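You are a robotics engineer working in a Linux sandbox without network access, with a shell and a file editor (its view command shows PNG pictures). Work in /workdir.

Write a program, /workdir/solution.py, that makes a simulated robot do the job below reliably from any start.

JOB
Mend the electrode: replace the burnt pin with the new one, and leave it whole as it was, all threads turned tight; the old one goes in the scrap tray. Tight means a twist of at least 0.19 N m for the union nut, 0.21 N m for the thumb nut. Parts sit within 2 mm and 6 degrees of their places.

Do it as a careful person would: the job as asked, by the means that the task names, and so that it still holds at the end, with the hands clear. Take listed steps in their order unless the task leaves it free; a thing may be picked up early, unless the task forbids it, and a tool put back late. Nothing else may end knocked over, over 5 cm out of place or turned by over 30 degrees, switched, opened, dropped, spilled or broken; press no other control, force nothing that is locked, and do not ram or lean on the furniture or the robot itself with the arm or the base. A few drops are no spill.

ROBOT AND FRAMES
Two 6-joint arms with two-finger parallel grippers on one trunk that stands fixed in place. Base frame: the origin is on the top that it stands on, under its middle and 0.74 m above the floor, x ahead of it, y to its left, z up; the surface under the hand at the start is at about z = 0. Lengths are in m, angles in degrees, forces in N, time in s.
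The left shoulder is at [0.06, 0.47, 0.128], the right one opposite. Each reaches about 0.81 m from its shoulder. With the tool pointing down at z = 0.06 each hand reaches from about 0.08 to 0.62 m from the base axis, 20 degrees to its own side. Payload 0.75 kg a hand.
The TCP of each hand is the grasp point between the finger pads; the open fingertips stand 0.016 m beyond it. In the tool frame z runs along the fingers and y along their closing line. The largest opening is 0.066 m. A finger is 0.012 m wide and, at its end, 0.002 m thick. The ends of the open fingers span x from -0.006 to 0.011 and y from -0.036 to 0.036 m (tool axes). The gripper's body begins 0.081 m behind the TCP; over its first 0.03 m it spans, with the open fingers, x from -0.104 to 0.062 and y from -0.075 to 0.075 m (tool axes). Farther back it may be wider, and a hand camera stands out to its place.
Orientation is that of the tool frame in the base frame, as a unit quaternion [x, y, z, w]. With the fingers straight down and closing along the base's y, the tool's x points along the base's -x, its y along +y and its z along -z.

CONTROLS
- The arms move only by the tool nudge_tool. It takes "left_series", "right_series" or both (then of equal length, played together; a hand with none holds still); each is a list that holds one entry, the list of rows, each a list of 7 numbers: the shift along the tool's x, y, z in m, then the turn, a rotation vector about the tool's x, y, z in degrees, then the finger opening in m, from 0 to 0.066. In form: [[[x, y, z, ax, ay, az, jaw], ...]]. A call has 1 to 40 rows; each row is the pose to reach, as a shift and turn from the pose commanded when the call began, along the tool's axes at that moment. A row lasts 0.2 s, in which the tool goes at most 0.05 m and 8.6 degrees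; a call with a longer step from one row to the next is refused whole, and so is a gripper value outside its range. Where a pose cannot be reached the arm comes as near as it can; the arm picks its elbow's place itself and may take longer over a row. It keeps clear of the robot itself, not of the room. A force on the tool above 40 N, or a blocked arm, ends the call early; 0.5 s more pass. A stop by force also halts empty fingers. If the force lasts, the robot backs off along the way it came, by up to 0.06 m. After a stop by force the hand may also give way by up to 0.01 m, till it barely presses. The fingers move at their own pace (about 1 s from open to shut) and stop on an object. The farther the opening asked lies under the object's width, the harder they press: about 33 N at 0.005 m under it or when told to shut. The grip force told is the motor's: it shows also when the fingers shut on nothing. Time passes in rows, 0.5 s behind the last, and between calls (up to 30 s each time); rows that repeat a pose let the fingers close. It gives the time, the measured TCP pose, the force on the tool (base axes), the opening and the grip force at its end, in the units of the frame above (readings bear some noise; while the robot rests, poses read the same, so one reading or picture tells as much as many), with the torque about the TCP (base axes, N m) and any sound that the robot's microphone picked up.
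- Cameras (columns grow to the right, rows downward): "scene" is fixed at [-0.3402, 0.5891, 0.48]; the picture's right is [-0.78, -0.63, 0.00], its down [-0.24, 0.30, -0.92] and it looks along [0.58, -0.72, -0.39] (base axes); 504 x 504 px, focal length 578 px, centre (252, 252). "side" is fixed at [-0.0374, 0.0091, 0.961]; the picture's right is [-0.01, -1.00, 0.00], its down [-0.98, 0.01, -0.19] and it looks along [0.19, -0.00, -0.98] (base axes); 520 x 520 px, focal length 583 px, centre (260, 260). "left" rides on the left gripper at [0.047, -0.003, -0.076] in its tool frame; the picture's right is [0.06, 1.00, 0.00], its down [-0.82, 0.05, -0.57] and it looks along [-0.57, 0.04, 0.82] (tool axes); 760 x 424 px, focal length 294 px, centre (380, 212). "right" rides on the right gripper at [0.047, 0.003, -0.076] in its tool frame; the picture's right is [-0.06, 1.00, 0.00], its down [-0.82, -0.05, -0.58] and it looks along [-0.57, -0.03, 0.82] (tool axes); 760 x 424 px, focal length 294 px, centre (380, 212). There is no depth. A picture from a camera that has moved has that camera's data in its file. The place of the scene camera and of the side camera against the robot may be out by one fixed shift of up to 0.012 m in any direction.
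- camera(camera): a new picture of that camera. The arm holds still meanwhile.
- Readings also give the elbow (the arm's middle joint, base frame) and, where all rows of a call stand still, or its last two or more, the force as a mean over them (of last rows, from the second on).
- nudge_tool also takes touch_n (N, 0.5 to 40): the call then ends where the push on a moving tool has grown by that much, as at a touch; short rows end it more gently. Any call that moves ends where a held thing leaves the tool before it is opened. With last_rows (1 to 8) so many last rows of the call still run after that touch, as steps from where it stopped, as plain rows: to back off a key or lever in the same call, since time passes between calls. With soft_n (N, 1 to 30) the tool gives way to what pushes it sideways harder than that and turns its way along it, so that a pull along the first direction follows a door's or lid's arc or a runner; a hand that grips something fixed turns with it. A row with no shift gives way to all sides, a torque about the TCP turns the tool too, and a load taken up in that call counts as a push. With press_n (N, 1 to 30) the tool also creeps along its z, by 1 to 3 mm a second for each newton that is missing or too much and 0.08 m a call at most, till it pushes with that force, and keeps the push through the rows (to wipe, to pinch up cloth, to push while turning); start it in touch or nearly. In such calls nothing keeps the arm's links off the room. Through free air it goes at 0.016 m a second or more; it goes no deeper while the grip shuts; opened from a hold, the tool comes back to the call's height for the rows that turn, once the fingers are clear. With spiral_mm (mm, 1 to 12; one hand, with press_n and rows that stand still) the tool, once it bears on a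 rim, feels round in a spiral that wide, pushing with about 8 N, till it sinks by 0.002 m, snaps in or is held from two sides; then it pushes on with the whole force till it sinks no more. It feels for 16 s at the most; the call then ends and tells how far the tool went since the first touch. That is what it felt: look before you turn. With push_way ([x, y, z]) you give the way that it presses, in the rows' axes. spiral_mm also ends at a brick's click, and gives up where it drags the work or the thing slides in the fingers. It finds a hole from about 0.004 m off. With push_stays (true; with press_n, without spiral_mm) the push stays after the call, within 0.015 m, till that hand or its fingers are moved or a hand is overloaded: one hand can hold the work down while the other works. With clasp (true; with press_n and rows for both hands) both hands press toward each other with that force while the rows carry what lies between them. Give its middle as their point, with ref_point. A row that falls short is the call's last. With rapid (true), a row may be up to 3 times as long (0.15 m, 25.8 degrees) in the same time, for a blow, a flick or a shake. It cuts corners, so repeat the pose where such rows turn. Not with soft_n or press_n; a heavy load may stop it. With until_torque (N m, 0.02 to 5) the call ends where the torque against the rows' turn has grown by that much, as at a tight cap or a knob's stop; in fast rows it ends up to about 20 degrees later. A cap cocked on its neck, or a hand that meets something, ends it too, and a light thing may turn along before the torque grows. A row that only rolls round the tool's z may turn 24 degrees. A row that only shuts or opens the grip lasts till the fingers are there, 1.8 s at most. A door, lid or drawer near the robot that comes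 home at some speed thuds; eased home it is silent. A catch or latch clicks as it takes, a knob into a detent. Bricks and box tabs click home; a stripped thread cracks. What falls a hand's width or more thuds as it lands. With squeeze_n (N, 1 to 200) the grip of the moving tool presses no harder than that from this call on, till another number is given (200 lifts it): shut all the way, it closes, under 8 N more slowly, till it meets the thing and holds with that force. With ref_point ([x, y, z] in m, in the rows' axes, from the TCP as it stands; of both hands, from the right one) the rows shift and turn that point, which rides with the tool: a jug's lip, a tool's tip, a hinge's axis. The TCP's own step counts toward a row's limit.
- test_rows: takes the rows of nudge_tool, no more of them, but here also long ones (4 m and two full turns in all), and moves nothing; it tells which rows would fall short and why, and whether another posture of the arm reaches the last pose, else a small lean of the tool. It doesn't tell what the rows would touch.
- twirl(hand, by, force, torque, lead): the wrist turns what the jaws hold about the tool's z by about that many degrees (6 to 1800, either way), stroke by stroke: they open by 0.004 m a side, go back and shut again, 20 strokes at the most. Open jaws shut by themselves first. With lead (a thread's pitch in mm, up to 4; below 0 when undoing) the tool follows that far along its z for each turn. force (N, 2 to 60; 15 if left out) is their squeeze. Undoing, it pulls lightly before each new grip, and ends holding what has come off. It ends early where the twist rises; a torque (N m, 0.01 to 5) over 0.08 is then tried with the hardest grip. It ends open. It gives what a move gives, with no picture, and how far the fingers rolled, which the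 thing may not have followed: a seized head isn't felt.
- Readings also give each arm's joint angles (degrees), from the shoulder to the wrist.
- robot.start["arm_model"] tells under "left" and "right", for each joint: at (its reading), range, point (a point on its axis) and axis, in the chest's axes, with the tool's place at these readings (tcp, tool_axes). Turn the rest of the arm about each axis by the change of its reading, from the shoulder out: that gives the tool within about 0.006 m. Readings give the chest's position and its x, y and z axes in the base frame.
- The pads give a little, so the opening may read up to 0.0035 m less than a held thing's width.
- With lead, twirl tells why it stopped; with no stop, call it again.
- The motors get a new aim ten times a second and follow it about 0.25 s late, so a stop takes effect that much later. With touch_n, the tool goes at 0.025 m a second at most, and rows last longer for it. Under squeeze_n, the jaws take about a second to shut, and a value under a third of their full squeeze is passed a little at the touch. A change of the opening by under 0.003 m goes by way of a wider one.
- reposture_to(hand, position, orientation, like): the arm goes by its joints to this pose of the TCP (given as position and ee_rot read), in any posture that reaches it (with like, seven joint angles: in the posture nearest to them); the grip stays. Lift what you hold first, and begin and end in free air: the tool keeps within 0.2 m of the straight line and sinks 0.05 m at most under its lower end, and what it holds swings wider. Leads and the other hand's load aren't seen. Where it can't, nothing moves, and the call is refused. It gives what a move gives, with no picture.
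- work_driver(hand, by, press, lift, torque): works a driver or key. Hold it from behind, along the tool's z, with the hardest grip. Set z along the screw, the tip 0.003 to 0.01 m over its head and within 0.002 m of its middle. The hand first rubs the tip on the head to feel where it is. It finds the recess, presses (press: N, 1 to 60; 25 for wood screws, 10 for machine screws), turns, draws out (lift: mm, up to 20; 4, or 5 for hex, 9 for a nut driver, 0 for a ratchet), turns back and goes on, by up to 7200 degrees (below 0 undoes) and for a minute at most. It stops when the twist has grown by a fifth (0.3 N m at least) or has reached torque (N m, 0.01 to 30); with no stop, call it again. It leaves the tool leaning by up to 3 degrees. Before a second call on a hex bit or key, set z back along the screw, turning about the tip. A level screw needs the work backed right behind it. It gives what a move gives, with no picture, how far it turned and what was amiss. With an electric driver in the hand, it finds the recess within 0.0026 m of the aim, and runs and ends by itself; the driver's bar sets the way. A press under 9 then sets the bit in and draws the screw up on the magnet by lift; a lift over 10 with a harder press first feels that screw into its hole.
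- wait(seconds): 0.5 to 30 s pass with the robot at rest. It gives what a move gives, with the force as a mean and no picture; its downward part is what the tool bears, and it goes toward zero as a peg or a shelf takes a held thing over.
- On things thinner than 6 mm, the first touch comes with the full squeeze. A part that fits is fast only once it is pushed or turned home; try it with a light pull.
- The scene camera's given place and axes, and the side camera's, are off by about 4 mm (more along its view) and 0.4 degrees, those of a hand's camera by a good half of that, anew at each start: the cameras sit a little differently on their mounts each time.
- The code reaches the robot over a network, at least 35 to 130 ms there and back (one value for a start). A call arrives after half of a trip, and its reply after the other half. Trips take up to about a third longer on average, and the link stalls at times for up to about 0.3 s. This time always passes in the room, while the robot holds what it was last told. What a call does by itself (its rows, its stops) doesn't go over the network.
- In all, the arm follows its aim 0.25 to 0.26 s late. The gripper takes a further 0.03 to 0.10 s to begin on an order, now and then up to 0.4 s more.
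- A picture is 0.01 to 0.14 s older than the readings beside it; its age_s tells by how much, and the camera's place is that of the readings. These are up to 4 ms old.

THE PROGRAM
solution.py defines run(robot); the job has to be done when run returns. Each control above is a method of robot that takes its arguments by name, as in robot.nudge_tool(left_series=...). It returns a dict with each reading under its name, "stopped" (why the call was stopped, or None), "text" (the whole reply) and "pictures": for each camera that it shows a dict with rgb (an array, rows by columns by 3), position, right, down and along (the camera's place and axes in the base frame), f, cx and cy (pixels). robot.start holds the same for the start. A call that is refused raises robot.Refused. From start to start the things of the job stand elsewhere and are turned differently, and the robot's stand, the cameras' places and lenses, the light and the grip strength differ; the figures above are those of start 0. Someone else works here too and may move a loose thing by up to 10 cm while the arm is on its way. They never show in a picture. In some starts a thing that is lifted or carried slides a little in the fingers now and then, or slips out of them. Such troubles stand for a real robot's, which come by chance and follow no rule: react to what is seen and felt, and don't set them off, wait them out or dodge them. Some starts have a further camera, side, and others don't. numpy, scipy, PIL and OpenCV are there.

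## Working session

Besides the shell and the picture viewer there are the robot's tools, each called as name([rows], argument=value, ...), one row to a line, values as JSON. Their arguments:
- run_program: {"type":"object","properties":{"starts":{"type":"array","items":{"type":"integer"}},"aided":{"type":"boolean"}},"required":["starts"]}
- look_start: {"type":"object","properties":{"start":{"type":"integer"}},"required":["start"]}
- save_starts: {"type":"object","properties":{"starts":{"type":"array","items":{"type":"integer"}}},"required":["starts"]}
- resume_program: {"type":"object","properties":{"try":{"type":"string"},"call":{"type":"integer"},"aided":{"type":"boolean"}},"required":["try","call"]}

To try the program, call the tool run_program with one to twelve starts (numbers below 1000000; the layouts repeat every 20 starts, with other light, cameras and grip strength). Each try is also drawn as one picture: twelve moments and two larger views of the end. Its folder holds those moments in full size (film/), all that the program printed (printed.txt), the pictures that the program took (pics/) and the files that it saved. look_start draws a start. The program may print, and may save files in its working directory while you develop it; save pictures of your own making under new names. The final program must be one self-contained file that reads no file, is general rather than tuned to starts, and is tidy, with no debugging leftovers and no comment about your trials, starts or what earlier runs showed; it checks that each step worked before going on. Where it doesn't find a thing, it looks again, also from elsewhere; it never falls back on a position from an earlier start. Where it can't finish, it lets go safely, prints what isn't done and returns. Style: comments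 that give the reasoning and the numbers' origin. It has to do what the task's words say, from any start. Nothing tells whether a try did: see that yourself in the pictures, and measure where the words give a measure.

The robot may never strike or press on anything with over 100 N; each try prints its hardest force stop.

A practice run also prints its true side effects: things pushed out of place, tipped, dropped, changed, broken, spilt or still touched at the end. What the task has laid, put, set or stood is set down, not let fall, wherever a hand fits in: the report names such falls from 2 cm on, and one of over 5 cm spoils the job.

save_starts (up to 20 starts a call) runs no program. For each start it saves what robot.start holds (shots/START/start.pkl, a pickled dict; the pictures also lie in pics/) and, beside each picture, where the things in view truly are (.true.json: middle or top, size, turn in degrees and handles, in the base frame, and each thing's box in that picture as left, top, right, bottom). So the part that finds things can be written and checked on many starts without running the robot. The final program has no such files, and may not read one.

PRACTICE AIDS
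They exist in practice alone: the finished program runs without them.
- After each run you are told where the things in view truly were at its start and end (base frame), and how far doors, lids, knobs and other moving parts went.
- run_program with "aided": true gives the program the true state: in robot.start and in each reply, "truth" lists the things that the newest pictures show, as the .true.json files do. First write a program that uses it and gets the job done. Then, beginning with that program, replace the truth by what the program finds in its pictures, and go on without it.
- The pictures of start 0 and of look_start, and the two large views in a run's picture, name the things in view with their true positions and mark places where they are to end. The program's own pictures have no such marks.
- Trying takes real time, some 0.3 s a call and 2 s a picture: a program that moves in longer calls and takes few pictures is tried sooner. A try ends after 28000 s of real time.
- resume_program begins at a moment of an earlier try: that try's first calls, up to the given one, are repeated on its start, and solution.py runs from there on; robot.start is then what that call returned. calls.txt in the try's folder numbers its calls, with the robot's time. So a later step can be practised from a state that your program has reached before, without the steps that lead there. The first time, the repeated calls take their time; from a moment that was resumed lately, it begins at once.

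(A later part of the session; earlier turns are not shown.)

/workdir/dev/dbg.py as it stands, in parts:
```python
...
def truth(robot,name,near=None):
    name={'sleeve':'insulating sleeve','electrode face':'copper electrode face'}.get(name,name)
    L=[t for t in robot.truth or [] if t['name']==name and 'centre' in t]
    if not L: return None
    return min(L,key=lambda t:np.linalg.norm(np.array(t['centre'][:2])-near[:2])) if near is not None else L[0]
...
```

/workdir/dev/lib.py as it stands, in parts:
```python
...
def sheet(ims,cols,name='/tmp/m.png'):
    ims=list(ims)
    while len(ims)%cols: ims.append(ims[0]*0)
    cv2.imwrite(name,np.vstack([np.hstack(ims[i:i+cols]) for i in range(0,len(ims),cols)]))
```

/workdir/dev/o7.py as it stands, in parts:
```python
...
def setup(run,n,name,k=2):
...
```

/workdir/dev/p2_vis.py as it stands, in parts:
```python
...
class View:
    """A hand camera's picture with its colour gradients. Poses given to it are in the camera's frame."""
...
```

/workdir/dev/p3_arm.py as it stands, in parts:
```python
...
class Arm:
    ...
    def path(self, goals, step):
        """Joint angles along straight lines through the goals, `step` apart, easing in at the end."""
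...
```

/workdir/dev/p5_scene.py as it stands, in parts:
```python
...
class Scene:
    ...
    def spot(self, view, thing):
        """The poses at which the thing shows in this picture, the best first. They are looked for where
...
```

```bash
cd /workdir; for f in build.py hooks.py t_drop.py lib.py pv.py pp.py pl.py o6.py o7.py; do echo "#### $f"; cat dev/$f; done; echo '#### /tmp/b.py'; cat /tmp/b.py; ls runs | tail -30
```

```text
#### build.py
import sys,base64,zlib,glob
# usage: build.py main.py[,..] [run call]   |  build.py final
src=''.join(open(f).read() for f in sorted(glob.glob('/workdir/dev/p[0-9]_*.py')))
if sys.argv[1]!='final':
    call=0; st=''
    if len(sys.argv)>2:
        call=int(sys.argv[3]); st=base64.b64encode(open(f'/workdir/runs/{sys.argv[2]}/ck_{call}.pkl','rb').read()).decode()
    src+=f'\nRESUME_CALL={call}\nRESUME_STATE="{st}"\n'+open('/workdir/dev/dbg.py').read()+''.join(open('/workdir/dev/'+m).read() for m in sys.argv[1].split(','))
open('/workdir/solution.py','w').write(src); compile(src,'s','exec')
#### hooks.py
G={}
def P(*a): print(G['r'].n,f"{G['r'].clock:.0f}s",*a)
def hook(cls,name,after=None,before=None):
    f=getattr(cls,name)
    def g(s,*a,**k):
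        b=before(s,*a,**k) if before else None
        r=f(s,*a,**k)
        if after: after(s,r,b,*a,**k)
        return r
    setattr(cls,name,g)
def base(job):
    # world frame -> true base frame, from the jig's true pose
    if 'jig' not in G: return inv(job.trunk.T)
    y=min((np.pi/2,-np.pi/2),key=lambda y:abs(wrap(y-yaw_of(job.jig.T))))
    return upright([*G['jig'][:2],0],y)@inv(job.jig.T)
def vs(job,thing,T=None):
    T=thing.T if T is None else T
    p=apply(base(job)@T,thing.middle); t=truth(G['r'],thing.name,p)
    s=f'{thing.name} at {p*1000} tilt {tilt_of(T)/DEG:.1f}'
    if t: s+=f" err {(p-t['centre'])*1000} true tilt {t['tilt']} yaw {t['yaw']}"
    return s
def snap(view):
    job=G['job']; a=view.arm
    open(f'v_{G["r"].n}.pkl','wb').write(dumps(dict(n=G['r'].n,arm=a.name,rgb=view.rgb,f=view.f,q=view.q,opening=view.opening,errors=a.errors,lens=a.lens,camera=a.camera(view),
        things=[(t.name,t.T) for t in job.things],holding=a.holding and job.things.index(a.holding),in_hand=a.in_hand,truth=G['r'].truth,base=base(job) if job.jig.T is not None else None)))
hook(Arm,'look',lambda s,r,b:snap(r))
def keep(s,r,b,*a,**k): G['fit']=r
hook(View,'match',keep)
hook(Scene,'sight',lambda s,r,b,view,*a:P('sight',view.arm.name,f"{G['fit'].share:.2f} {G['fit'].count}",(view.arm.tool-b)[:3,3]*1000),lambda s,view,*a:view.arm.tool)
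hook(Scene,'measure',lambda s,r,b,view,thing:P('measure',r,f"{G['fit'].share:.2f} {G['fit'].count}",vs(s,thing),'moved',(thing.T-b)[:3,3]*1000),lambda s,view,thing:thing.T)
hook(Scene,'inspect',lambda s,r,b,thing,place:P('inspect',r,apply(base(s),place)*1000,vs(s,thing) if r else ''))
hook(Scene,'search',None,lambda s,thing:P('SEARCH',vs(s,thing)))
hook(Scene,'calibrate',lambda s,r,b,arm:P('calibrated',arm.name,'zero',arm.errors[:6]/DEG,'jig in base',(inv(twist(arm.errors[8:14]))@s.jig.T)[:2,3]*1000,'by trunk',(inv(s.trunk.T)@s.jig.T)[:2,3]*1000))
def ch(s,r,b,view):
    a=view.arm; x=untwist(a.in_hand@pose([0,0,a.holding.belly]) @inv(b@pose([0,0,a.holding.belly])))
    bl=np.array([0,0,a.holding.belly])
    P('hold',f"{G['fit'].share:.2f} {G['fit'].count}",'belly',apply(a.in_hand,bl)*1000,'shift',(apply(a.in_hand,bl)-apply(b,bl))*1000,'turn',x[3:]/DEG,vs(s,a.holding,a.tool@a.in_hand))
hook(Job,'check_hold',ch,lambda s,view:view.arm.in_hand)
hook(Job,'close_on',lambda s,r,b,arm,part:P('closed',arm.name,part.name,round(arm.opening*1000,1),'yaw',round(yaw_of(arm.tool)/DEG),'lean',round(180-tilt_of(arm.tool)/DEG),'belly',apply(arm.in_hand,np.array([0,0,part.belly]))*1000))
hook(Job,'lower',lambda s,r,b,arm,tool:P('lower',r,'entry miss',b*1000,'end miss',arm.miss(tool)[0]*1000,'F',arm.reply[arm.name+'_force']),lambda s,arm,tool:arm.miss(tool)[0][:2])
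hook(Scene,'seated',lambda s,r,b,view,part:P('seated',r,f"{G['fit'].share:.2f} {G['fit'].count}",vs(s,part,G['fit'].T)))
hook(Job,'stroke',lambda s,r,b,arm:P('stroke',np.array(r)/DEG))
def rl(s,r,b,angle,jaw,*a,**k):
    if jaw==0: P('roll',round(angle/DEG,1),'did',round((s.rolled-b)/DEG,1),'T',s.torque,'o',round(s.opening*1000,1),'tool',apply(base(G['job']),s.tool[:3,3])*1000)
hook(Arm,'roll',rl,lambda s,*a,**k:s.rolled)
def run(robot):
    robot=G['r']=Spy(robot); t0=time.time(); out=sys.stdout; sys.stdout=open('dev.txt','w',buffering=1)
    try:
        if RESUME_STATE:
            job,first,jig=restore(robot); G['job']=job
            if jig: G['jig']=jig
        else:
            t=truth(robot,'spatter guard')
            if t: G['jig']=t['centre']
            job=G['job']=Job(robot); job.survey(); first=0; job.plan=[(f.__name__,p) for f,p in job.steps()]
            P('surveyed',vs(job,job.tray),vs(job,job.new_pin))
        main(robot,job,first)
    except Exception: print(traceback.format_exc())
    finally:
        print('real',round(time.time()-t0),'cpu',round(time.process_time()))
        pickle.dump(robot.log,open('log.pkl','wb'))
        sys.stdout.close(); sys.stdout=out; L=open('dev.txt').read().split('\n')
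        print(sum('trying again' in l for l in L),'retries;',sum('SEARCH' in l for l in L),'searches;',' | '.join(l[:80] for l in L[-4:] if l))
def main(robot,job,first):
    for k,(name,part) in enumerate(job.plan):
        if k<first: continue
        checkpoint(robot,(job,k,G.get('jig'))); P('=====',k,name,part.name)
        job.do(getattr(job,name),part)
    job.rest(job.busy); P('DONE')
#### t_drop.py
# dev: drop parts early in a lift
_rng=np.random.default_rng(int(time.time()*1000)%100000); G['drop']=None
_move=Arm.move
def _drop(s):
    G['drop']=None
    P('DROP',vs(G['job'],s.holding,s.tool@s.in_hand))
    s.jaw=0; w=min(s.opening+0.008,0.066)
    s.take(s.robot.nudge_tool(**{s.name+'_series':[[[0,0,0,0,0,0,w]]*2+[[0,0,0,0,0,0,0]]*2]}))
    raise Slipped('dropped '+s.holding.name)
def _mv(s,*goals,**k):
    if G['drop'] and s.holding:
        z=G['z0']+G['drop']; last=s.tool
        for i,g in enumerate(goals):
            if g[2,3]>z:
                sh=np.clip((z-last[2,3])/(g[2,3]-last[2,3]+1e-9),0.05,1)
                _move(s,*goals[:i],last@twist(sh*untwist(inv(last)@g)),**k); _drop(s)
            last=g
    return _move(s,*goals,**k)
Arm.move=_mv
hook(Job,'close_on',lambda s,r,b,arm,part:G.update(z0=arm.tool[2,3]))
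hook(Job,'stand_up',lambda s,r,b,arm,part:P('stood',vs(s,part)),lambda s,arm,part:P('STAND_UP',vs(s,part)))
hook(Job,'drag_out',None,lambda s,arm,part:P('DRAG',vs(s,part)))
def main(robot,job,first):
    for k,(name,part) in enumerate(job.plan):
        if k<first: continue
        checkpoint(robot,(job,k,G.get('jig'))); P('=====',k,name,part.name)
        chance=0.25 if part.name=='thumb nut' else 1 if 'pin' in part.name else 0.6
        G['drop']=_rng.uniform(0.03,0.06) if _rng.random()<chance else None
        job.do(getattr(job,name),part)
    job.leave(); P('DONE')
#### lib.py
import pickle,sys,glob
import numpy as np
for f in sorted(glob.glob('/workdir/dev/p[0-9]_*.py')): exec(open(f).read())
RESUME_CALL=0
exec(open('/workdir/dev/dbg.py').read())
def vw(run,n):
    return loads(open(f'/workdir/runs/{run}/v_{n}.pkl','rb').read())
def vlist(run): return sorted(int(f.split('_')[-1][:-4]) for f in glob.glob(f'/workdir/runs/{run}/v_*.pkl'))
def log(run): return pickle.load(open(f'/workdir/runs/{run}/log.pkl','rb'))
def mkview(d):
    w=View(dict(rgb=d['rgb'],f=d['f'],cx=380,cy=212)); w.mask_fingers(inv(d['lens']),d['opening']); return w
def crop(view,items,c,half=70,sc=3,label=''):
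    im=cv2.resize(view.rgb[...,::-1],None,fx=sc,fy=sc,interpolation=cv2.INTER_CUBIC)
    for k,(shape,T) in enumerate(items):
        P,_=view.visible_edges(T,shape,[o for j,o in enumerate(items) if j!=k])
        for u in view.project(apply(T,P)): cv2.circle(im,tuple(((u+.5)*sc-.5).round().astype(int).tolist()),1,[(0,255,0),(255,0,255),(255,255,0),(0,255,255)][k%4],-1)
    im=np.pad(im,((half*sc*2,)*2,(half*sc*2,)*2,(0,0))); u,v=(np.clip(c,-half,[760+half,424+half]).astype(int)+2*half)*sc
    im=im[v-half*sc:v+half*sc,u-half*sc:u+half*sc].copy(); cv2.putText(im,str(label),(3,14),0,.5,(0,255,255))
    return im
def sheet(ims,cols,name='/tmp/m.png'):
    ims=list(ims)
    while len(ims)%cols: ims.append(ims[0]*0)
    cv2.imwrite(name,np.vstack([np.hstack(ims[i:i+cols]) for i in range(0,len(ims),cols)]))
#### pv.py
import sys; sys.path.insert(0,'/workdir/dev')
from lib import *
# pv.py run cols scale n1 n2 ...
run=sys.argv[1]; sc=float(sys.argv[3]); ims=[]
for n in sys.argv[4:]:
    im=cv2.resize(vw(run,n)['rgb'][...,::-1],None,fx=sc,fy=sc,interpolation=cv2.INTER_AREA); cv2.putText(im,n,(3,14),0,.5,(0,255,255)); ims.append(im)
sheet(ims,int(sys.argv[2]))
#### pp.py
import sys,glob,cv2,numpy as np
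# pp.py run cols scale n1 n2 ... (program's own pictures)
run=sys.argv[1]; sc=float(sys.argv[3]); ims=[]; cols=int(sys.argv[2])
for n in sys.argv[4:]:
    f=glob.glob(f'/workdir/runs/{run}/pics/{int(n):03d}_*.png')[0]
    im=cv2.resize(cv2.imread(f),None,fx=sc,fy=sc,interpolation=cv2.INTER_AREA); cv2.putText(im,f.split('/')[-1][:-4],(3,14),0,.5,(0,255,255)); ims.append(im)
while len(ims)%cols: ims.append(ims[0]*0)
cv2.imwrite('/tmp/m.png',np.vstack([np.hstack(ims[i:i+cols]) for i in range(0,len(ims),cols)]))
#### pl.py
import sys; sys.path.insert(0,'/workdir/dev')
from lib import *
# pl.py run arm a b [thing]
run,arm,a,b=sys.argv[1:5]
for n,name,k,r in log(run):
    if int(a)<=n<=int(b):
        rows=k.get(arm+'_series',[[]])[0]
        t=[ (x['name'][:9],x['centre'],x.get('tilt'),x['yaw']) for x in r.get('truth',[]) if len(sys.argv)>5 and any(s in x['name'] for s in sys.argv[5:]) and 'centre' in x] if name=='camera' else ''
        if 'clock' not in r: print(n,name,t); continue
        print(n,name[:5],r['clock'],len(rows),np.array(rows[-1])*[1e3,1e3,1e3,1,1,1,1e3] if rows else '',np.array(r[arm+'_position'])*1000,'F',r[arm+'_force'],'T',r[arm+'_wrist_torque'][2],'o',r[arm+'_opening'],(r['stopped'] or '')[:60],t)
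#### o6.py
# offline: every inspect of the given runs again
import sys,re,time; sys.path.insert(0,'/workdir/dev')
from lib import *
from multiprocessing import Pool
def one(a):
    run,n,name,place,old=a
    job,_,_=loads(open(f'/workdir/runs/{run}/ck_15.pkl','rb').read())
    ns=[k for k in vlist(run) if k<=n][-2:]
    views=[]; job.pins=[job.old_pin,job.new_pin]
    for k in ns:
        d=vw(run,k); w=mkview(d); w.arm=[x for x in job.arms if x.name==d['arm']][0]; w.q=d['q']; views.append(w)
    w.arm.errors=d['errors']
    for t,(nm,T) in zip(job.things,d['things']): t.T=T
    thing=[t for t in job.things if t.name==name and t.T is None][0]
    it=iter(views); job.look_down=lambda *a:next(it)
    t0=time.time(); ok=job.inspect(thing,apply(inv(d['base']),place*MM))
    class R: truth=d['truth']
    s=f'{run} {n} {name} {ok} {time.time()-t0:.1f}s '
    p=apply(d['base'],thing.place) if ok else place*MM
    t=truth(R,name,p)
    if ok: s+=f"tilt {tilt_of(thing.T)/DEG:.0f} "
    if t: s+=f"true {t['tilt']} err {(p-t['centre'])*1000}"
    return s+' | old '+old
jobs=[]
for f in sorted(glob.glob(f'/workdir/runs/{sys.argv[1]}*/dev.txt')):
    for l in open(f):
        m=re.search(r'SEARCH (.*) at',l)
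        if m: name=m[1]
        m=re.match(r'(\d+) \d+s inspect (\w+) \[(.*?)\](.*)',l)
        if m:
            o=re.search(r'tilt (\S+)',m[4]); jobs.append((f.split('/')[-2],int(m[1]),name,np.array(m[3].split(),float),o[1] if o else m[2]))
with Pool(2) as p:
    for s in p.map(one,jobs): print(s)
#### o7.py
import sys,re,time; sys.path.insert(0,'/workdir/dev')
from lib import *
def setup(run,n,name,k=2):
    job,_,_=loads(open(f'/workdir/runs/{run}/ck_15.pkl','rb').read())
    views=[]; job.pins=[job.old_pin,job.new_pin]
    for j in [j for j in vlist(run) if j<=n][-k:]:
        d=vw(run,j); w=mkview(d); w.arm=[x for x in job.arms if x.name==d['arm']][0]; w.q=d['q']; views.append(w)
    w.arm.errors=d['errors']
    for t,(nm,T) in zip(job.things,d['things']): t.T=T
    thing=[t for t in job.things if t.name==name and t.T is None][0]
    class R: truth=d['truth']
    return job,views,thing,d,R
if __name__=='__main__':
  for run,n,name,place in [('022_start28',334,'new pin',(-40.4,241.2,7.1)),('022_start37',307,'new pin',(-102.4,148.8,7.1)),('022_start28',309,'new pin',(95.4,159.3,6.5)),('022_start33',309,'new pin',(161.7,-4,33)),('022_start35',286,'burnt pin',(142.7,20.5,6.5))]:
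    job,views,thing,d,R=setup(run,n,name); place=apply(inv(d['base']),np.array(place)*MM); t=truth(R,name); print(run,n,t and (t['centre'],t['tilt']))
    for first,second in zip(views,views[::-1]):
        seen = apply(inv(first.arm.camera(first)), place)
        for fit in job.guesses(first, thing, first.project(seen), first.f * 0.012 / seen[2], thing.rests+LEANING):
            fit = job.fit(first, thing, fit.T, spread(2, 8), False)
            o = job.fit(second, thing, fit.T, spread(1, 2), False)
            o2 = job.fit(second, thing, fit.T, spread(3, 3), True)
            if fit.share>.45: print('  ',apply(d['base']@fit.T,thing.middle)*1000,round(tilt_of(fit.T)/DEG),f'{fit.share:.2f}/{fit.count} {o.share:.2f}/{o.count} {o2.share:.2f}/{o2.count}',(apply(o2.T,thing.middle)-apply(fit.T,thing.middle))*1000)
#### /tmp/b.py
import sys; sys.path.insert(0,'/workdir/dev')
from o7 import *
from multiprocessing import Pool
# spot on the first search views
def one(a):
    run,n,name=a
    job,views,thing,d,R=setup(run,n,name,1); t=truth(R,name)
    job.bench=job.bench; fits=job.spot(views[0],thing)
    return f"{run} {n} true {t and np.array(t['centre'])*1000} "+' '.join(f"{apply(d['base']@f.T,thing.middle)*1000}{tilt_of(f.T)/DEG:.0f}:{f.share:.2f}/{f.count}" for f in fits[:4])
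J=[('022_start33',305,'new pin'),('022_start28',270,'new pin'),('022_start28',324,'new pin'),('022_start37',297,'new pin'),('022_start37',303,'new pin'),('022_start35',278,'burnt pin'),('022_start35',286,'burnt pin')]
with Pool(2) as p:
    for s in p.map(one,J): print(s)
016_start14
017_start1
018_start1
018_start12
018_start14
018_start2
018_start5
018_start9
019_start10
019_start15
019_start17
019_start3
019_start4
019_start8
020_start106
020_start111
020_start113
020_start116
020_start118
020_start119
021_start11
021_start113
021_start16
021_start18
021_start19
021_start33
022_start28
022_start33
022_start35
022_start37
```

View /tmp/m.png

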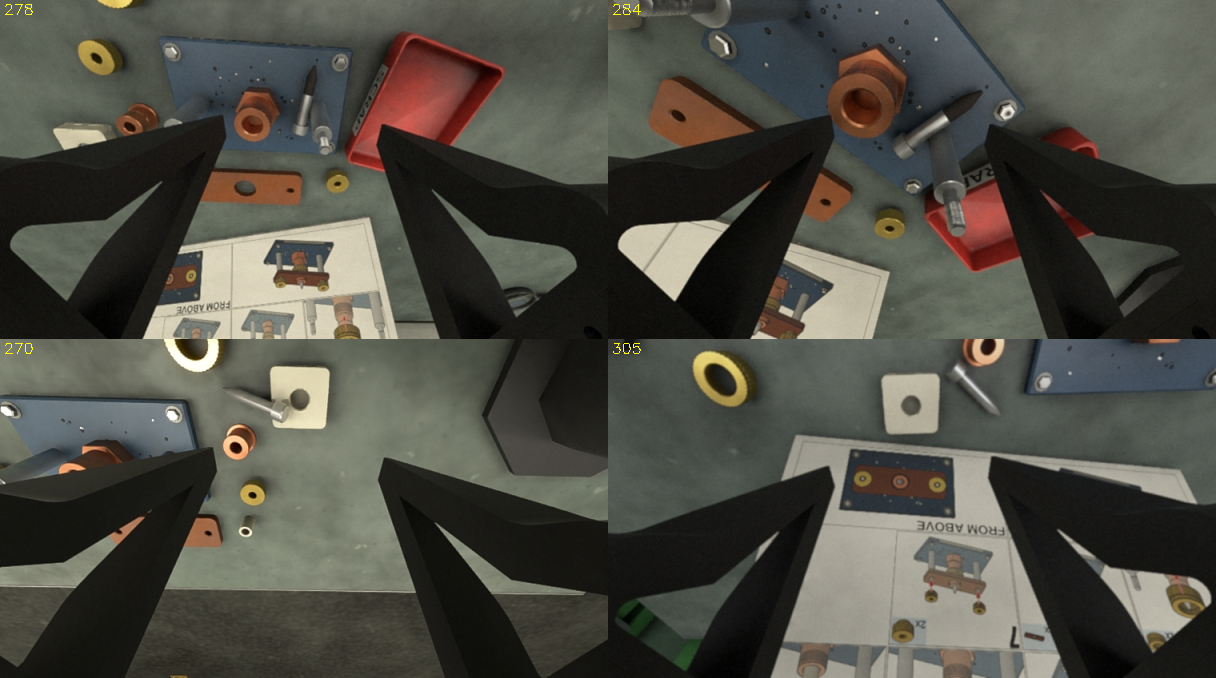

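```bash
cd /workdir; cat dev/dbg.py; for s in 28 33 35 37; do echo "### $s"; grep -n -A60 'DROP.*pin' runs/022_start$s/dev.txt | cut -c1-190 | head -50; done
```

```text
import pickle, base64, zlib, time, sys, io, copyreg, traceback, functools
np.set_printoptions(precision=1, suppress=True, linewidth=250)
class Spy:
    """dev only: counts and logs calls"""
    def __init__(s, robot):
        s._r=robot; s.start=robot.start; s.Refused=robot.Refused; s.n=RESUME_CALL; s.log=[]; s.truth=robot.start.get('truth'); s.clock=0
    def __getattr__(s,name):
        if name.startswith('_'): raise AttributeError(name)
        def f(**k):
            r=getattr(s._r,name)(**k)
            s.n+=1
            s.truth=r.get('truth',s.truth); s.clock=r.get('clock',s.clock)
            s.log.append((s.n,name,k,{a:b for a,b in r.items() if a not in('pictures',)}))
            if r.get('stopped'): print(s.n,'STOPPED',r['stopped'][:90])
            for l in r.get('text','').split('\n'):
                if 'heard' in l or 'short' in l: print(s.n,'TEXT',l[:200])
            return r
        return f
def truth(robot,name,near=None):
    name={'sleeve':'insulating sleeve','electrode face':'copper electrode face'}.get(name,name)
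    L=[t for t in robot.truth or [] if t['name']==name and 'centre' in t]
    if not L: return None
    return min(L,key=lambda t:np.linalg.norm(np.array(t['centre'][:2])-near[:2])) if near is not None else L[0]
class _P(pickle.Pickler):
    def persistent_id(s,o):
        if isinstance(o,Spy): return 'spy'
        if isinstance(o,type) and globals().get(o.__name__) is o and o.__module__==Spy.__module__: return 'cls:'+o.__name__
    def reducer_override(s,o):
        if type(o).__module__==Spy.__module__ and not isinstance(o,type) and globals().get(type(o).__name__) is type(o):
            return (copyreg._reconstructor,(type(o),object,None),o.__dict__)
        return NotImplemented
def dumps(state):
    b=io.BytesIO(); _P(b).dump(state); return zlib.compress(b.getvalue(),1)
def loads(data,robot=None):
    class U(pickle.Unpickler):
        def persistent_load(s,i): return robot if i=='spy' else globals()[i[4:]]
    return U(io.BytesIO(zlib.decompress(data))).load()
def checkpoint(robot,state):
    open(f'ck_{robot.n}.pkl','wb').write(dumps(state)); print('checkpoint',robot.n)
def restore(robot):
    return loads(base64.b64decode(RESUME_STATE),robot)
### 28
109:222 535s DROP burnt pin at [148.   -4.6 109.6] tilt 1.1 err [ 0.   0.4 -0.4] true tilt 1 yaw 87.0
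110-dropped burnt pin; trying again
111-225 540s hold 0.21 131 belly [ 2.7  0.2 26.4] shift [-0.6  0.2  7.1] turn [-0.6 -0.8  0. ] burnt pin at [ 62.  -73.6  44.1] tilt 1.5 err [-1.   0.4 10.1] true tilt 1 yaw 92.0
112-226 STOPPED stopped in row 4 (right hand): the force on the tool changed by as much as was asked; the 
113-227 STOPPED stopped in row 3 (right hand): the force on the tool changed by as much as was asked; the 
114-227 544s lower False entry miss [ 0.2 -0.9] end miss [ -0.5   2.4 -10.5] F [-0.3, -9.3, 0.5]
115-230 550s hold 0.17 138 belly [ 2.1 -0.1 33.7] shift [-0.6 -0.3  7.3] turn [ 1.1 -2.5  0. ] burnt pin at [  60.2 -125.1   44.2] tilt 2.5 err [-0.8  0.9  3.2] true tilt 1 yaw 92.0
116-232 STOPPED stopped in row 7 (right hand): the force on the tool changed by as much as was asked; the 
117-233 STOPPED stopped in row 4 (right hand): the force on the tool changed by as much as was asked; the 
118-233 555s lower False entry miss [-0.4 -0.5] end miss [ 0.9 -1.2 -3.2] F [-0.2, 0.4, 2.5]
119-236 561s hold 0.65 127 belly [ 1.9 -0.3 34.1] shift [-0.1 -0.2  0.4] turn [ 0.5 -0.   0. ] burnt pin at [   9.7 -121.8   46.9] tilt 0.5 err [-1.3  1.2  2.9] true tilt 3 yaw 93.0
120-238 566s lower True entry miss [ 0.1 -1.3] end miss [ 0.4 -2.  -2.8] F [-0.8, 3.6, 5.3]
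121-242 575s measure True 0.88 165 scrap tray at [  88.8 -261.2   15.2] tilt 0.4 err [-1.2 -1.2  1.2] true tilt 0 yaw 93.0 moved [-0.5  1.1 -0.1]
122-244 580s measure True 0.72 141 burnt pin at [   7.5 -120.7   34.8] tilt 0.1 err [-1.5  1.3  1.8] true tilt 0 yaw 93.0 moved [-1.8 -0.2 -1. ]
123-247 586s closed right burnt pin 8.7 yaw 0 lean 0 belly [ 3.2  0.  20.6]
124-250 593s hold 0.80 110 belly [ 2.6  0.1 21.4] shift [-0.6  0.1  0.8] turn [-0.8 -0.3 -0. ] burnt pin at [  88.4 -260.4   66.8] tilt 0.9 err [-1.6  0.6  1.8] true tilt 1 yaw 93.0
125-251 STOPPED stopped in row 9 (right hand): the force on the tool changed by as much as was asked; the 
126-252 STOPPED stopped in row 3 (right hand): the force on the tool changed by as much as was asked; the 
127-252 597s lower True entry miss [ 0.6 -0.6] end miss [ 0.2 -0.7 -1.5] F [0.9, 4.4, 3.9]
128-256 605s measure True 0.87 165 scrap tray at [  89.3 -261.    15. ] tilt 0.7 err [-0.7 -1.   1. ] true tilt 0 yaw 93.0 moved [ 0.5  0.1 -0.2]
129-258 610s measure True 0.84 125 burnt pin at [  88.4 -261.9   37.8] tilt 0.3 err [-0.6  1.1  0.8] true tilt 0 yaw 93.0 moved [-0.1 -1.3 -0.6]
130-checkpoint 258
131-258 610s ===== 8 install new pin
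132-261 617s measure True 0.76 132 new pin at [ 90.7 189.8  36. ] tilt 0.1 err [ 0.7 -0.2 -1. ] true tilt 0 yaw 90.0 moved [-0.4  0.3 -0.4]
133-263 622s closed left new pin 8.8 yaw 0 lean 0 belly [ 3.  -0.  20.3]
134:265 627s DROP new pin at [ 90.4 191.8  82.2] tilt 0.5 err [ 0.4 -0.2 -0.8] true tilt 1 yaw 90.0
135-dropped new pin; trying again
136-268 632s SEARCH new pin at [ 90.5 191.7  82.3] tilt 0.5 err [-1.5 42.7 68.3] true tilt 113 yaw -9.0
137-272 639s sight left 0.79 664 [-0.1 -0.  -0.1]
138-274 643s sight left 0.82 477 [-0.1 -0.1  0.1]
139-274 643s inspect True [138.4   0.7  43. ] new pin at [150.  -12.   33.7] tilt 156.4 err [  58.  -161.    19.7] true tilt 113 yaw -9.0
140-277 657s sight right 0.76 495 [-0.2  0.   0.1]
141-277 657s measure False 0.38 63 new pin at [150.  -12.   33.7] tilt 156.4 err [  58.  -161.    19.7] true tilt 113 yaw -9.0 moved [0. 0. 0.]
142-277 657s SEARCH new pin at [150.  -12.   33.7] tilt 156.4 err [  58.  -161.    19.7] true tilt 113 yaw -9.0
143-280 667s sight left 0.79 516 [ 0.1  0.  -0. ]
144-282 671s sight left 0.83 425 [-0.1 -0.1  0. ]
145-282 671s inspect True [150.  -0.  73.] new pin at [151.4  -8.5  40.3] tilt 158.9 err [  59.4 -157.5   26.3] true tilt 113 yaw -9.0
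146-284 677s sight left 0.81 463 [-0.1 -0.1  0.1]
147-284 677s measure True 0.71 70 new pin at [152.3  -8.5  39. ] tilt 159.2 err [  60.3 -157.5   25. ] true tilt 113 yaw -9.0 moved [ 1.5 -0.1 -1.3]
148-284 677s STAND_UP new pin at [152.3  -8.5  39. ] tilt 159.2 err [  60.3 -157.5   25. ] true tilt 113 yaw -9.0
149-284 677s DRAG new pin at [152.3  -8.5  39. ] tilt 159.2 err [  60.3 -157.5   25. ] true tilt 113 yaw -9.0
150-287 686s lower True entry miss [-0.6 -0.2] end miss [0.2 0.4 1.9] F [-0.6, 3.9, -0.6]
151-289 693s stood new pin at [152.3  -8.5  39. ] tilt 159.2 err [  60.3 -157.5   25. ] true tilt 113 yaw -9.0
152-289 693s SEARCH new pin at [152.3  -8.5  39. ] tilt 159.2 err [  60.3 -157.5   25. ] true tilt 113 yaw -9.0
153-291 696s sight left 0.79 513 [ 0.2  0.1 -0.1]
154-293 700s sight left 0.83 419 [-0.1 -0.1  0.1]
155-293 700s inspect False [150.  -0.  73.] 
156-295 708s sight left 0.80 474 [ 0.1  0.1 -0.1]
157-297 714s sight left 0.81 349 [-0.2 -0.1  0. ]
158-302 729s inspect False [ 104.4 -200.2    5.3] 
### 33
155:300 732s DROP new pin at [ 209.4 -190.2   85.8] tilt 0.5 err [ 0.4  0.8 -1.2] true tilt 0 yaw -90.0
156-dropped new pin; trying again
157-303 739s SEARCH new pin at [ 209.5 -190.1   85.8] tilt 0.4 err [  7.5 -61.1  78.8] true tilt 94 yaw -39.0
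158-307 747s sight right 0.70 578 [-0.1 -0.  -0.1]
159-309 752s sight right 0.78 477 [-0.1 -0.  -0.1]
160-309 752s inspect True [161.7  -4.   33. ] new pin at [158.9   8.2  29.4] tilt 157.3 err [-43.1 137.2  22.4] true tilt 94 yaw -39.0
161-311 758s sight right 0.75 482 [0. 0. 0.]
162-311 758s measure True 0.61 34 new pin at [159.4   8.3  29.9] tilt 157.3 err [-42.6 137.3  22.9] true tilt 94 yaw -39.0 moved [ 0.6 -0.   0.5]
163-311 758s STAND_UP new pin at [159.4   8.3  29.9] tilt 157.3 err [-42.6 137.3  22.9] true tilt 94 yaw -39.0
164-311 758s DRAG new pin at [159.4   8.3  29.9] tilt 157.3 err [-42.6 137.3  22.9] true tilt 94 yaw -39.0
165-315 STOPPED stopped in row 3 (right hand): the force on the tool changed by as much as was asked; the 
166-315 769s lower True entry miss [-0.7  0.1] end miss [-1.  -0.6 -1.7] F [-0.8, -2.9, -0.6]
167-317 775s stood new pin at [159.4   8.3  29.9] tilt 157.3 err [-42.6 137.3  22.9] true tilt 94 yaw -39.0
168-317 775s SEARCH new pin at [159.4   8.3  29.9] tilt 157.3 err [-42.6 137.3  22.9] true tilt 94 yaw -39.0
169-319 778s sight right 0.71 524 [0.1 0.  0.1]
170-321 783s sight right 0.77 455 [-0.  -0.1 -0.2]
171-321 783s inspect True [150.  -0.  73.] new pin at [157.5   1.4  36.8] tilt 161.7 err [-44.5 130.4  29.8] true tilt 94 yaw -39.0
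172-323 789s sight right 0.76 440 [-0.1  0.  -0. ]
173-323 789s measure False 0.57 55 new pin at [157.5   1.4  36.8] tilt 161.7 err [-44.5 130.4  29.8] true tilt 94 yaw -39.0 moved [0. 0. 0.]
174-323 789s SEARCH new pin at [157.5   1.4  36.8] tilt 161.7 err [-44.5 130.4  29.8] true tilt 94 yaw -39.0
175-325 794s sight right 0.70 522 [0.1 0.1 0.2]
176-327 799s sight right 0.77 433 [-0.   0.  -0.1]
177-327 799s inspect True [150.  -0.  73.] new pin at [156.4  -3.9  35.1] tilt 163.8 err [-45.6 125.1  28.1] true tilt 94 yaw -39.0
178-329 805s sight right 0.77 512 [-0.1  0.1 -0. ]
179-329 805s measure True 0.63 47 new pin at [158.1  -5.   34.6] tilt 163.9 err [-43.9 124.   27.6] true tilt 94 yaw -39.0 moved [ 1.7 -1.2 -0.4]
180-329 805s STAND_UP new pin at [158.1  -5.   34.6] tilt 163.9 err [-43.9 124.   27.6] true tilt 94 yaw -39.0
181-329 805s DRAG new pin at [158.1  -5.   34.6] tilt 163.9 err [-43.9 124.   27.6] true tilt 94 yaw -39.0
182-333 817s lower True entry miss [0.8 0.6] end miss [-0.2 -0.2 -0.2] F [-0.2, -1.5, -2.7]
183-335 823s stood new pin at [158.1  -5.   34.6] tilt 163.9 err [-43.9 124.   27.6] true tilt 94 yaw -39.0
184-335 823s SEARCH new pin at [158.1  -5.   34.6] tilt 163.9 err [-43.9 124.   27.6] true tilt 94 yaw -39.0
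185-337 826s sight right 0.71 522 [0.1 0.  0.2]
186-339 830s sight right 0.76 409 [-0.1 -0.  -0.1]
187-339 830s inspect True [150.  -0.  73.] new pin at [157.9   0.8  35.8] tilt 161.7 err [-44.1 129.8  28.8] true tilt 94 yaw -39.0
188-341 836s sight right 0.75 442 [-0.1 -0.  -0.1]
189-341 836s measure True 0.67 51 new pin at [159.4  -0.4  35.4] tilt 161.9 err [-42.6 128.6  28.4] true tilt 94 yaw -39.0 moved [ 1.6 -1.4 -0.4]
190-341 836s STAND_UP new pin at [159.4  -0.4  35.4] tilt 161.9 err [-42.6 128.6  28.4] true tilt 94 yaw -39.0
191-341 836s DRAG new pin at [159.4  -0.4  35.4] tilt 161.9 err [-42.6 128.6  28.4] true tilt 94 yaw -39.0
192-344 846s lower True entry miss [ 0.4 -0. ] end miss [ 0.5 -0.8  2. ] F [0.3, 1.8, -1.1]
193-346 852s stood new pin at [159.4  -0.4  35.4] tilt 161.9 err [-42.6 128.6  28.4] true tilt 94 yaw -39.0
194-346 852s SEARCH new pin at [159.4  -0.4  35.4] tilt 161.9 err [-42.6 128.6  28.4] true tilt 94 yaw -39.0
195-348 855s sight right 0.71 531 [0.2 0.  0.2]
196-350 860s sight right 0.79 473 [-0.1 -0.  -0.1]
197-350 860s inspect True [150.  -0.  73.] new pin at [157.4   1.5  36.4] tilt 161.9 err [-44.6 130.5  29.4] true tilt 94 yaw -39.0
198-352 866s sight right 0.76 447 [-0.1  0.  -0.1]
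199-352 866s measure True 0.62 53 new pin at [159.4  -0.1  35.7] tilt 162.0 err [-42.6 128.9  28.7] true tilt 94 yaw -39.0 moved [ 2.  -1.7 -0.7]
200-352 866s STAND_UP new pin at [159.4  -0.1  35.7] tilt 162.0 err [-42.6 128.9  28.7] true tilt 94 yaw -39.0
201-352 866s DRAG new pin at [159.4  -0.1  35.7] tilt 162.0 err [-42.6 128.9  28.7] true tilt 94 yaw -39.0
202-356 877s lower True entry miss [ 0.1 -0.5] end miss [ 0.5  0.5 -0.7] F [0.3, 3.1, -0.5]
203-358 STOPPED stopped in row 6 (right hand): the force on the tool passed its limit at 58 N (the reading
204-358 883s stood new pin at [159.4  -0.1  35.7] tilt 162.0 err [-42.6 128.9  28.7] true tilt 94 yaw -39.0
### 35
139:270 687s DROP burnt pin at [151.6   9.  116.9] tilt 0.3 err [-0.4  0.  -0.1] true tilt 0 yaw -90.0
140-dropped burnt pin; trying again
141-272 STOPPED stopped in row 5 (left hand): the held thing left the tool; the commanded pose is now the 
142-276 702s measure True 0.89 182 scrap tray at [151.2 155.4  14.5] tilt 0.4 err [-0.8 -0.6  0.5] true tilt 0 yaw -14.0 moved [-0.1 -0.5 -0.4]
143-276 702s SEARCH burnt pin at [110.6  37.8 109.7] tilt 0.2 err [-30.4  -8.2  90.7] true tilt 94 yaw 87.0
144-278 707s sight left 0.72 529 [-0.3  0.2  0.4]
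145-282 717s inspect False [109.2 117.4  11.4] 
146-284 728s sight left 0.70 646 [ 0.5  0.1 -0.1]
147-286 734s sight left 0.73 777 [-0.1  0.3 -0.5]
148-286 734s inspect True [142.7  20.5   6.5] burnt pin at [153.1   7.4  29.5] tilt 164.9 err [ 12.1 -38.6  10.5] true tilt 94 yaw 87.0
149-288 741s sight left 0.74 504 [-0.2 -0.1  0.2]
150-288 741s measure True 0.62 42 burnt pin at [153.9   7.8  29.8] tilt 164.9 err [ 12.9 -38.2  10.8] true tilt 94 yaw 87.0 moved [0.7 0.5 0.4]
151-288 741s STAND_UP burnt pin at [153.9   7.8  29.8] tilt 164.9 err [ 12.9 -38.2  10.8] true tilt 94 yaw 87.0
152-288 741s DRAG burnt pin at [153.9   7.8  29.8] tilt 164.9 err [ 12.9 -38.2  10.8] true tilt 94 yaw 87.0
153-294 756s lower True entry miss [-0.1 -0.1] end miss [-0.   0.6 -1. ] F [0.6, 0.6, 0.8]
154-296 762s stood burnt pin at [153.9   7.8  29.8] tilt 164.9 err [ 12.9 -38.2  10.8] true tilt 94 yaw 87.0
155-296 762s SEARCH burnt pin at [153.9   7.8  29.8] tilt 164.9 err [ 12.9 -38.2  10.8] true tilt 94 yaw 87.0
156-299 772s sight right 0.75 525 [ 0. -0.  0.]
157-301 776s sight right 0.82 470 [-0.1  0.  -0. ]
158-301 776s inspect True [150.  -0.  73.] burnt pin at [162.2  -0.9  37.8] tilt 153.2 err [ 21.2 -46.9  18.8] true tilt 94 yaw 87.0
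159-304 791s sight left 0.79 442 [-0.1 -0.1  0.1]
160-304 791s measure False 0.37 88 burnt pin at [162.2  -0.9  37.8] tilt 153.2 err [ 21.2 -46.9  18.8] true tilt 94 yaw 87.0 moved [0. 0. 0.]
161-304 791s SEARCH burnt pin at [162.2  -0.9  37.8] tilt 153.2 err [ 21.2 -46.9  18.8] true tilt 94 yaw 87.0
162-307 801s sight right 0.77 526 [ 0.1 -0.   0.1]
163-309 806s sight right 0.83 413 [-0.1  0.  -0.1]
164-309 806s inspect True [150.  -0.  73.] burnt pin at [149.9   8.7  41.5] tilt 158.7 err [  8.9 -37.3  22.5] true tilt 94 yaw 87.0
165-312 821s sight left 0.77 472 [ 0.1 -0.1 -0.1]
166-312 821s measure False 0.33 90 burnt pin at [149.9   8.7  41.5] tilt 158.7 err [  8.9 -37.3  22.5] true tilt 94 yaw 87.0 moved [0. 0. 0.]
167-312 821s SEARCH burnt pin at [149.9   8.7  41.5] tilt 158.7 err [  8.9 -37.3  22.5] true tilt 94 yaw 87.0
168-315 831s sight right 0.78 530 [ 0.1 -0.1  0.1]
169-317 836s sight right 0.83 411 [-0.2  0.1 -0.1]
170-317 836s inspect True [150.  -0.  73.] burnt pin at [159.8   2.5  38.1] tilt 157.1 err [ 18.8 -43.5  19.1] true tilt 94 yaw 87.0
171-the burnt pin cannot be made out; trying again
172-321 852s measure True 0.89 189 scrap tray at [151.8 155.7  14.6] tilt 0.5 err [-0.2 -0.3  0.6] true tilt 0 yaw -14.0 moved [0.7 0.3 0.1]
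173-323 856s sight left 0.78 445 [-0.  -0.   0.1]
174-323 856s measure False 0.32 83 burnt pin at [159.8   2.5  38.1] tilt 157.1 err [ 18.8 -43.5  19.1] true tilt 94 yaw 87.0 moved [0. 0. 0.]
175-323 856s SEARCH burnt pin at [159.8   2.5  38.1] tilt 157.1 err [ 18.8 -43.5  19.1] true tilt 94 yaw 87.0
176-326 866s sight right 0.78 527 [ 0.1 -0.1  0.1]
177-328 871s sight right 0.83 467 [-0.1  0.  -0.1]
178-328 871s inspect True [150.  -0.  73.] burnt pin at [159.4   1.9  38.1] tilt 158.0 err [ 18.4 -44.1  19.1] true tilt 94 yaw 87.0
179-331 885s sight left 0.79 478 [-0.  0. -0.]
180-331 885s measure False 0.35 81 burnt pin at [159.4   1.9  38.1] tilt 158.0 err [ 18.4 -44.1  19.1] true tilt 94 yaw 87.0 moved [0. 0. 0.]
181-331 885s SEARCH burnt pin at [159.4   1.9  38.1] tilt 158.0 err [ 18.4 -44.1  19.1] true tilt 94 yaw 87.0
182-334 896s sight right 0.78 529 [ 0.1 -0.   0. ]
183-336 900s sight right 0.82 413 [-0.1  0.  -0.1]
184-336 900s inspect True [150.  -0.  73.] burnt pin at [161.8  -0.1  39. ] tilt 153.3 err [ 20.8 -46.1  20. ] true tilt 94 yaw 87.0
185-339 916s sight left 0.79 437 [-0.  0.  0.]
186-339 916s measure False 0.31 99 burnt pin at [161.8  -0.1  39. ] tilt 153.3 err [ 20.8 -46.1  20. ] true tilt 94 yaw 87.0 moved [0. 0. 0.]
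187-339 916s SEARCH burnt pin at [161.8  -0.1  39. ] tilt 153.3 err [ 20.8 -46.1  20. ] true tilt 94 yaw 87.0
188-342 926s sight right 0.77 526 [ 0.1 -0.   0. ]
### 37
128:250 609s DROP burnt pin at [ 88.7 -23.3 124.6] tilt 0.8 err [ 0.7  0.7 -0.4] true tilt 0 yaw 80.0
129-dropped burnt pin; trying again
130-255 619s measure True 0.87 165 scrap tray at [  40.4 -261.8   16. ] tilt 0.1 err [ 0.4 -1.8  2. ] true tilt 0 yaw 93.0 moved [0.4 0.7 0.3]
131-255 619s SEARCH burnt pin at [ 88.  -23.3 124.8] tilt 0.9 err [ 2.   4.7 79.8] true tilt 0 yaw 66.0
132-257 624s sight right 0.77 560 [-0.  0.  0.]
133-259 628s sight right 0.73 635 [ 0.2  0.1 -0. ]
134-261 633s sight right 0.74 676 [-0.1 -0.5  0.2]
135-261 633s inspect True [ 86.5 -28.   42.8] burnt pin at [ 85.9 -28.2  44.5] tilt 0.4 err [-0.1 -0.2 -0.5] true tilt 0 yaw 66.0
136-263 639s sight right 0.72 666 [-0.1  0.1  0.1]
137-263 639s measure True 0.69 150 burnt pin at [ 86.1 -28.1  44.6] tilt 0.3 err [ 0.1 -0.1 -0.4] true tilt 0 yaw 66.0 moved [0.3 0.2 0.2]
138-270 652s closed right burnt pin 8.6 yaw 90 lean 0 belly [ 3.4 -0.  18. ]
139-273 660s hold 0.81 113 belly [ 2.6 -0.1 18.3] shift [-0.8 -0.1  0.3] turn [ 0.1  0.3 -0. ] burnt pin at [  40.4 -262.    66.5] tilt 0.3 err [0.4 0.  1.5] true tilt 0 yaw -24.0
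140-274 STOPPED stopped in row 10 (right hand): the force on the tool changed by as much as was asked; the
141-275 STOPPED stopped in row 3 (right hand): the force on the tool changed by as much as was asked; the 
142-275 664s lower True entry miss [-0.1  0.2] end miss [-0.3 -1.2 -1.1] F [0.1, 0.7, 4.8]
143-279 672s measure True 0.88 169 scrap tray at [  40.8 -262.6   16.2] tilt 0.1 err [ 0.8 -2.6  2.2] true tilt 0 yaw 93.0 moved [ 0.4 -0.9  0.1]
144-281 677s measure True 0.83 132 burnt pin at [  41.1 -260.6   37.7] tilt 0.5 err [1.1 0.4 0.7] true tilt 0 yaw -24.0 moved [ 0.1 -0.5 -0.3]
145-checkpoint 281
146-281 677s ===== 8 install new pin
147-284 685s measure True 0.72 114 new pin at [ 40.3 188.7  36.7] tilt 0.8 err [ 0.3 -1.3 -0.3] true tilt 0 yaw 90.0 moved [-0.7 -0.3 -0.1]
148-290 695s closed left new pin 8.6 yaw 0 lean 0 belly [ 3.   0.  20.1]
149:292 700s DROP new pin at [ 42.2 188.9  89.2] tilt 0.2 err [-0.8 -1.1  0.2] true tilt 0 yaw 90.0
150-dropped new pin; trying again
151-295 705s SEARCH new pin at [ 42.7 189.   89.3] tilt 0.3 err [147.7  40.   82.3] true tilt 94 yaw 38.0
152-299 712s sight left 0.70 633 [-0.1  0.  -0. ]
153-301 716s sight left 0.76 531 [ 0.1 -0.   0.1]
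154-301 716s inspect False [88.7  0.  43.5] 
155-307 735s inspect False [-102.4  148.8    7.1] 
156-313 750s inspect False [-77.7 429.1   5.4] 
157-319 767s inspect False [ 15.  127.8  33.1] 
158-325 786s inspect False [115.   88.9  16.3] 
159-331 809s sight left 0.82 337 [ 0.2 -0.4  0.2]
160-336 825s inspect False [ -10.2 -240.7   11.4] 
161-350 TEXT left hand out of reach, approached as far as the arm can: row 24 (row 24: the arm would meet the robot's body; short by 0.003 m and 0.0 degrees)
162-the new pin is nowhere to be seen; trying again
163-352 876s SEARCH new pin at [ 42.7 189.   89.3] tilt 0.0 err [147.7  40.   82.3] true tilt 94 yaw 38.0
164-360 897s inspect False [-103.7  148.8    6.6] 
165-366 917s inspect False [-56.5 426.2   6.8] 
166-376 949s sight left 0.81 334 [-0.  -0.1  0.1]
167-381 965s inspect False [ -10.3 -242.6   11.5] 
168-394 1008s sight left 0.76 550 [-0.   0.2 -0.1]
169-396 1013s sight left 0.80 431 [ 0.  -0.1  0.1]
170-396 1013s inspect True [107.9  -6.2  42.7] new pin at [108.9   0.1  37.3] tilt 161.2 err [ 213.9 -148.9   30.3] true tilt 94 yaw 38.0
171-398 1020s sight left 0.77 431 [-0.   0.1  0. ]
172-398 1020s measure False 0.52 72 new pin at [108.9   0.1  37.3] tilt 161.2 err [ 213.9 -148.9   30.3] true tilt 94 yaw 38.0 moved [0. 0. 0.]
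173-398 1020s SEARCH new pin at [108.9   0.1  37.3] tilt 161.2 err [ 213.9 -148.9   30.3] true tilt 94 yaw 38.0
174-400 1025s sight left 0.79 512 [ 0.   0.  -0.1]
175-402 1029s sight left 0.77 457 [ 0.  -0.2  0.1]
176-402 1029s inspect True [100.   0.  73.] new pin at [108.3  -1.   39.7] tilt 159.4 err [ 213.3 -150.    32.7] true tilt 94 yaw 38.0
177-404 1036s sight left 0.78 432 [-0.1  0.1  0.1]
```

```bash
cd /workdir; cat > /tmp/c.py <<'EOF'
import sys; sys.path.insert(0,'/workdir/dev')
from o7 import *
J=[('022_start33',305,'new pin'),('022_start28',270,'new pin'),('022_start37',297,'new pin'),('022_start37',303,'new pin'),('022_start35',278,'burnt pin'),('022_start35',286,'burnt pin')]
ims=[]
for run,n,name in J:
    job,views,thing,d,R=setup(run,n,name,1); t=truth(R,name); w=views[0]
    if not hasattr(job.bench,'foreign'): job.bench.foreign=np.zeros(job.bench.room.shape,np.uint8)
    cap={}
    p0=View.patches
    def pp(s,mask,radius,least): cap['m']=mask; cap['r']=radius; cap['p']=p0(s,mask,radius,least); return []
    View.patches=pp; job.spot(w,thing); View.patches=p0
    im=w.rgb[...,::-1].copy(); im[cap['m']&(w.blind==0)]=(0,255,0)
    for k,uv in enumerate(cap['p']): cv2.circle(im,tuple(uv.astype(int).tolist()),int(cap['r']),(0,0,255),1); cv2.putText(im,str(k),tuple(uv.astype(int).tolist()),0,.6,(255,0,255),2)
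    cv2.putText(im,str(n),(3,14),0,.5,(0,255,255)); ims.append(im)
sheet(ims,2)
EOF
python3 /tmp/c.py
```

```text
(no output)
```

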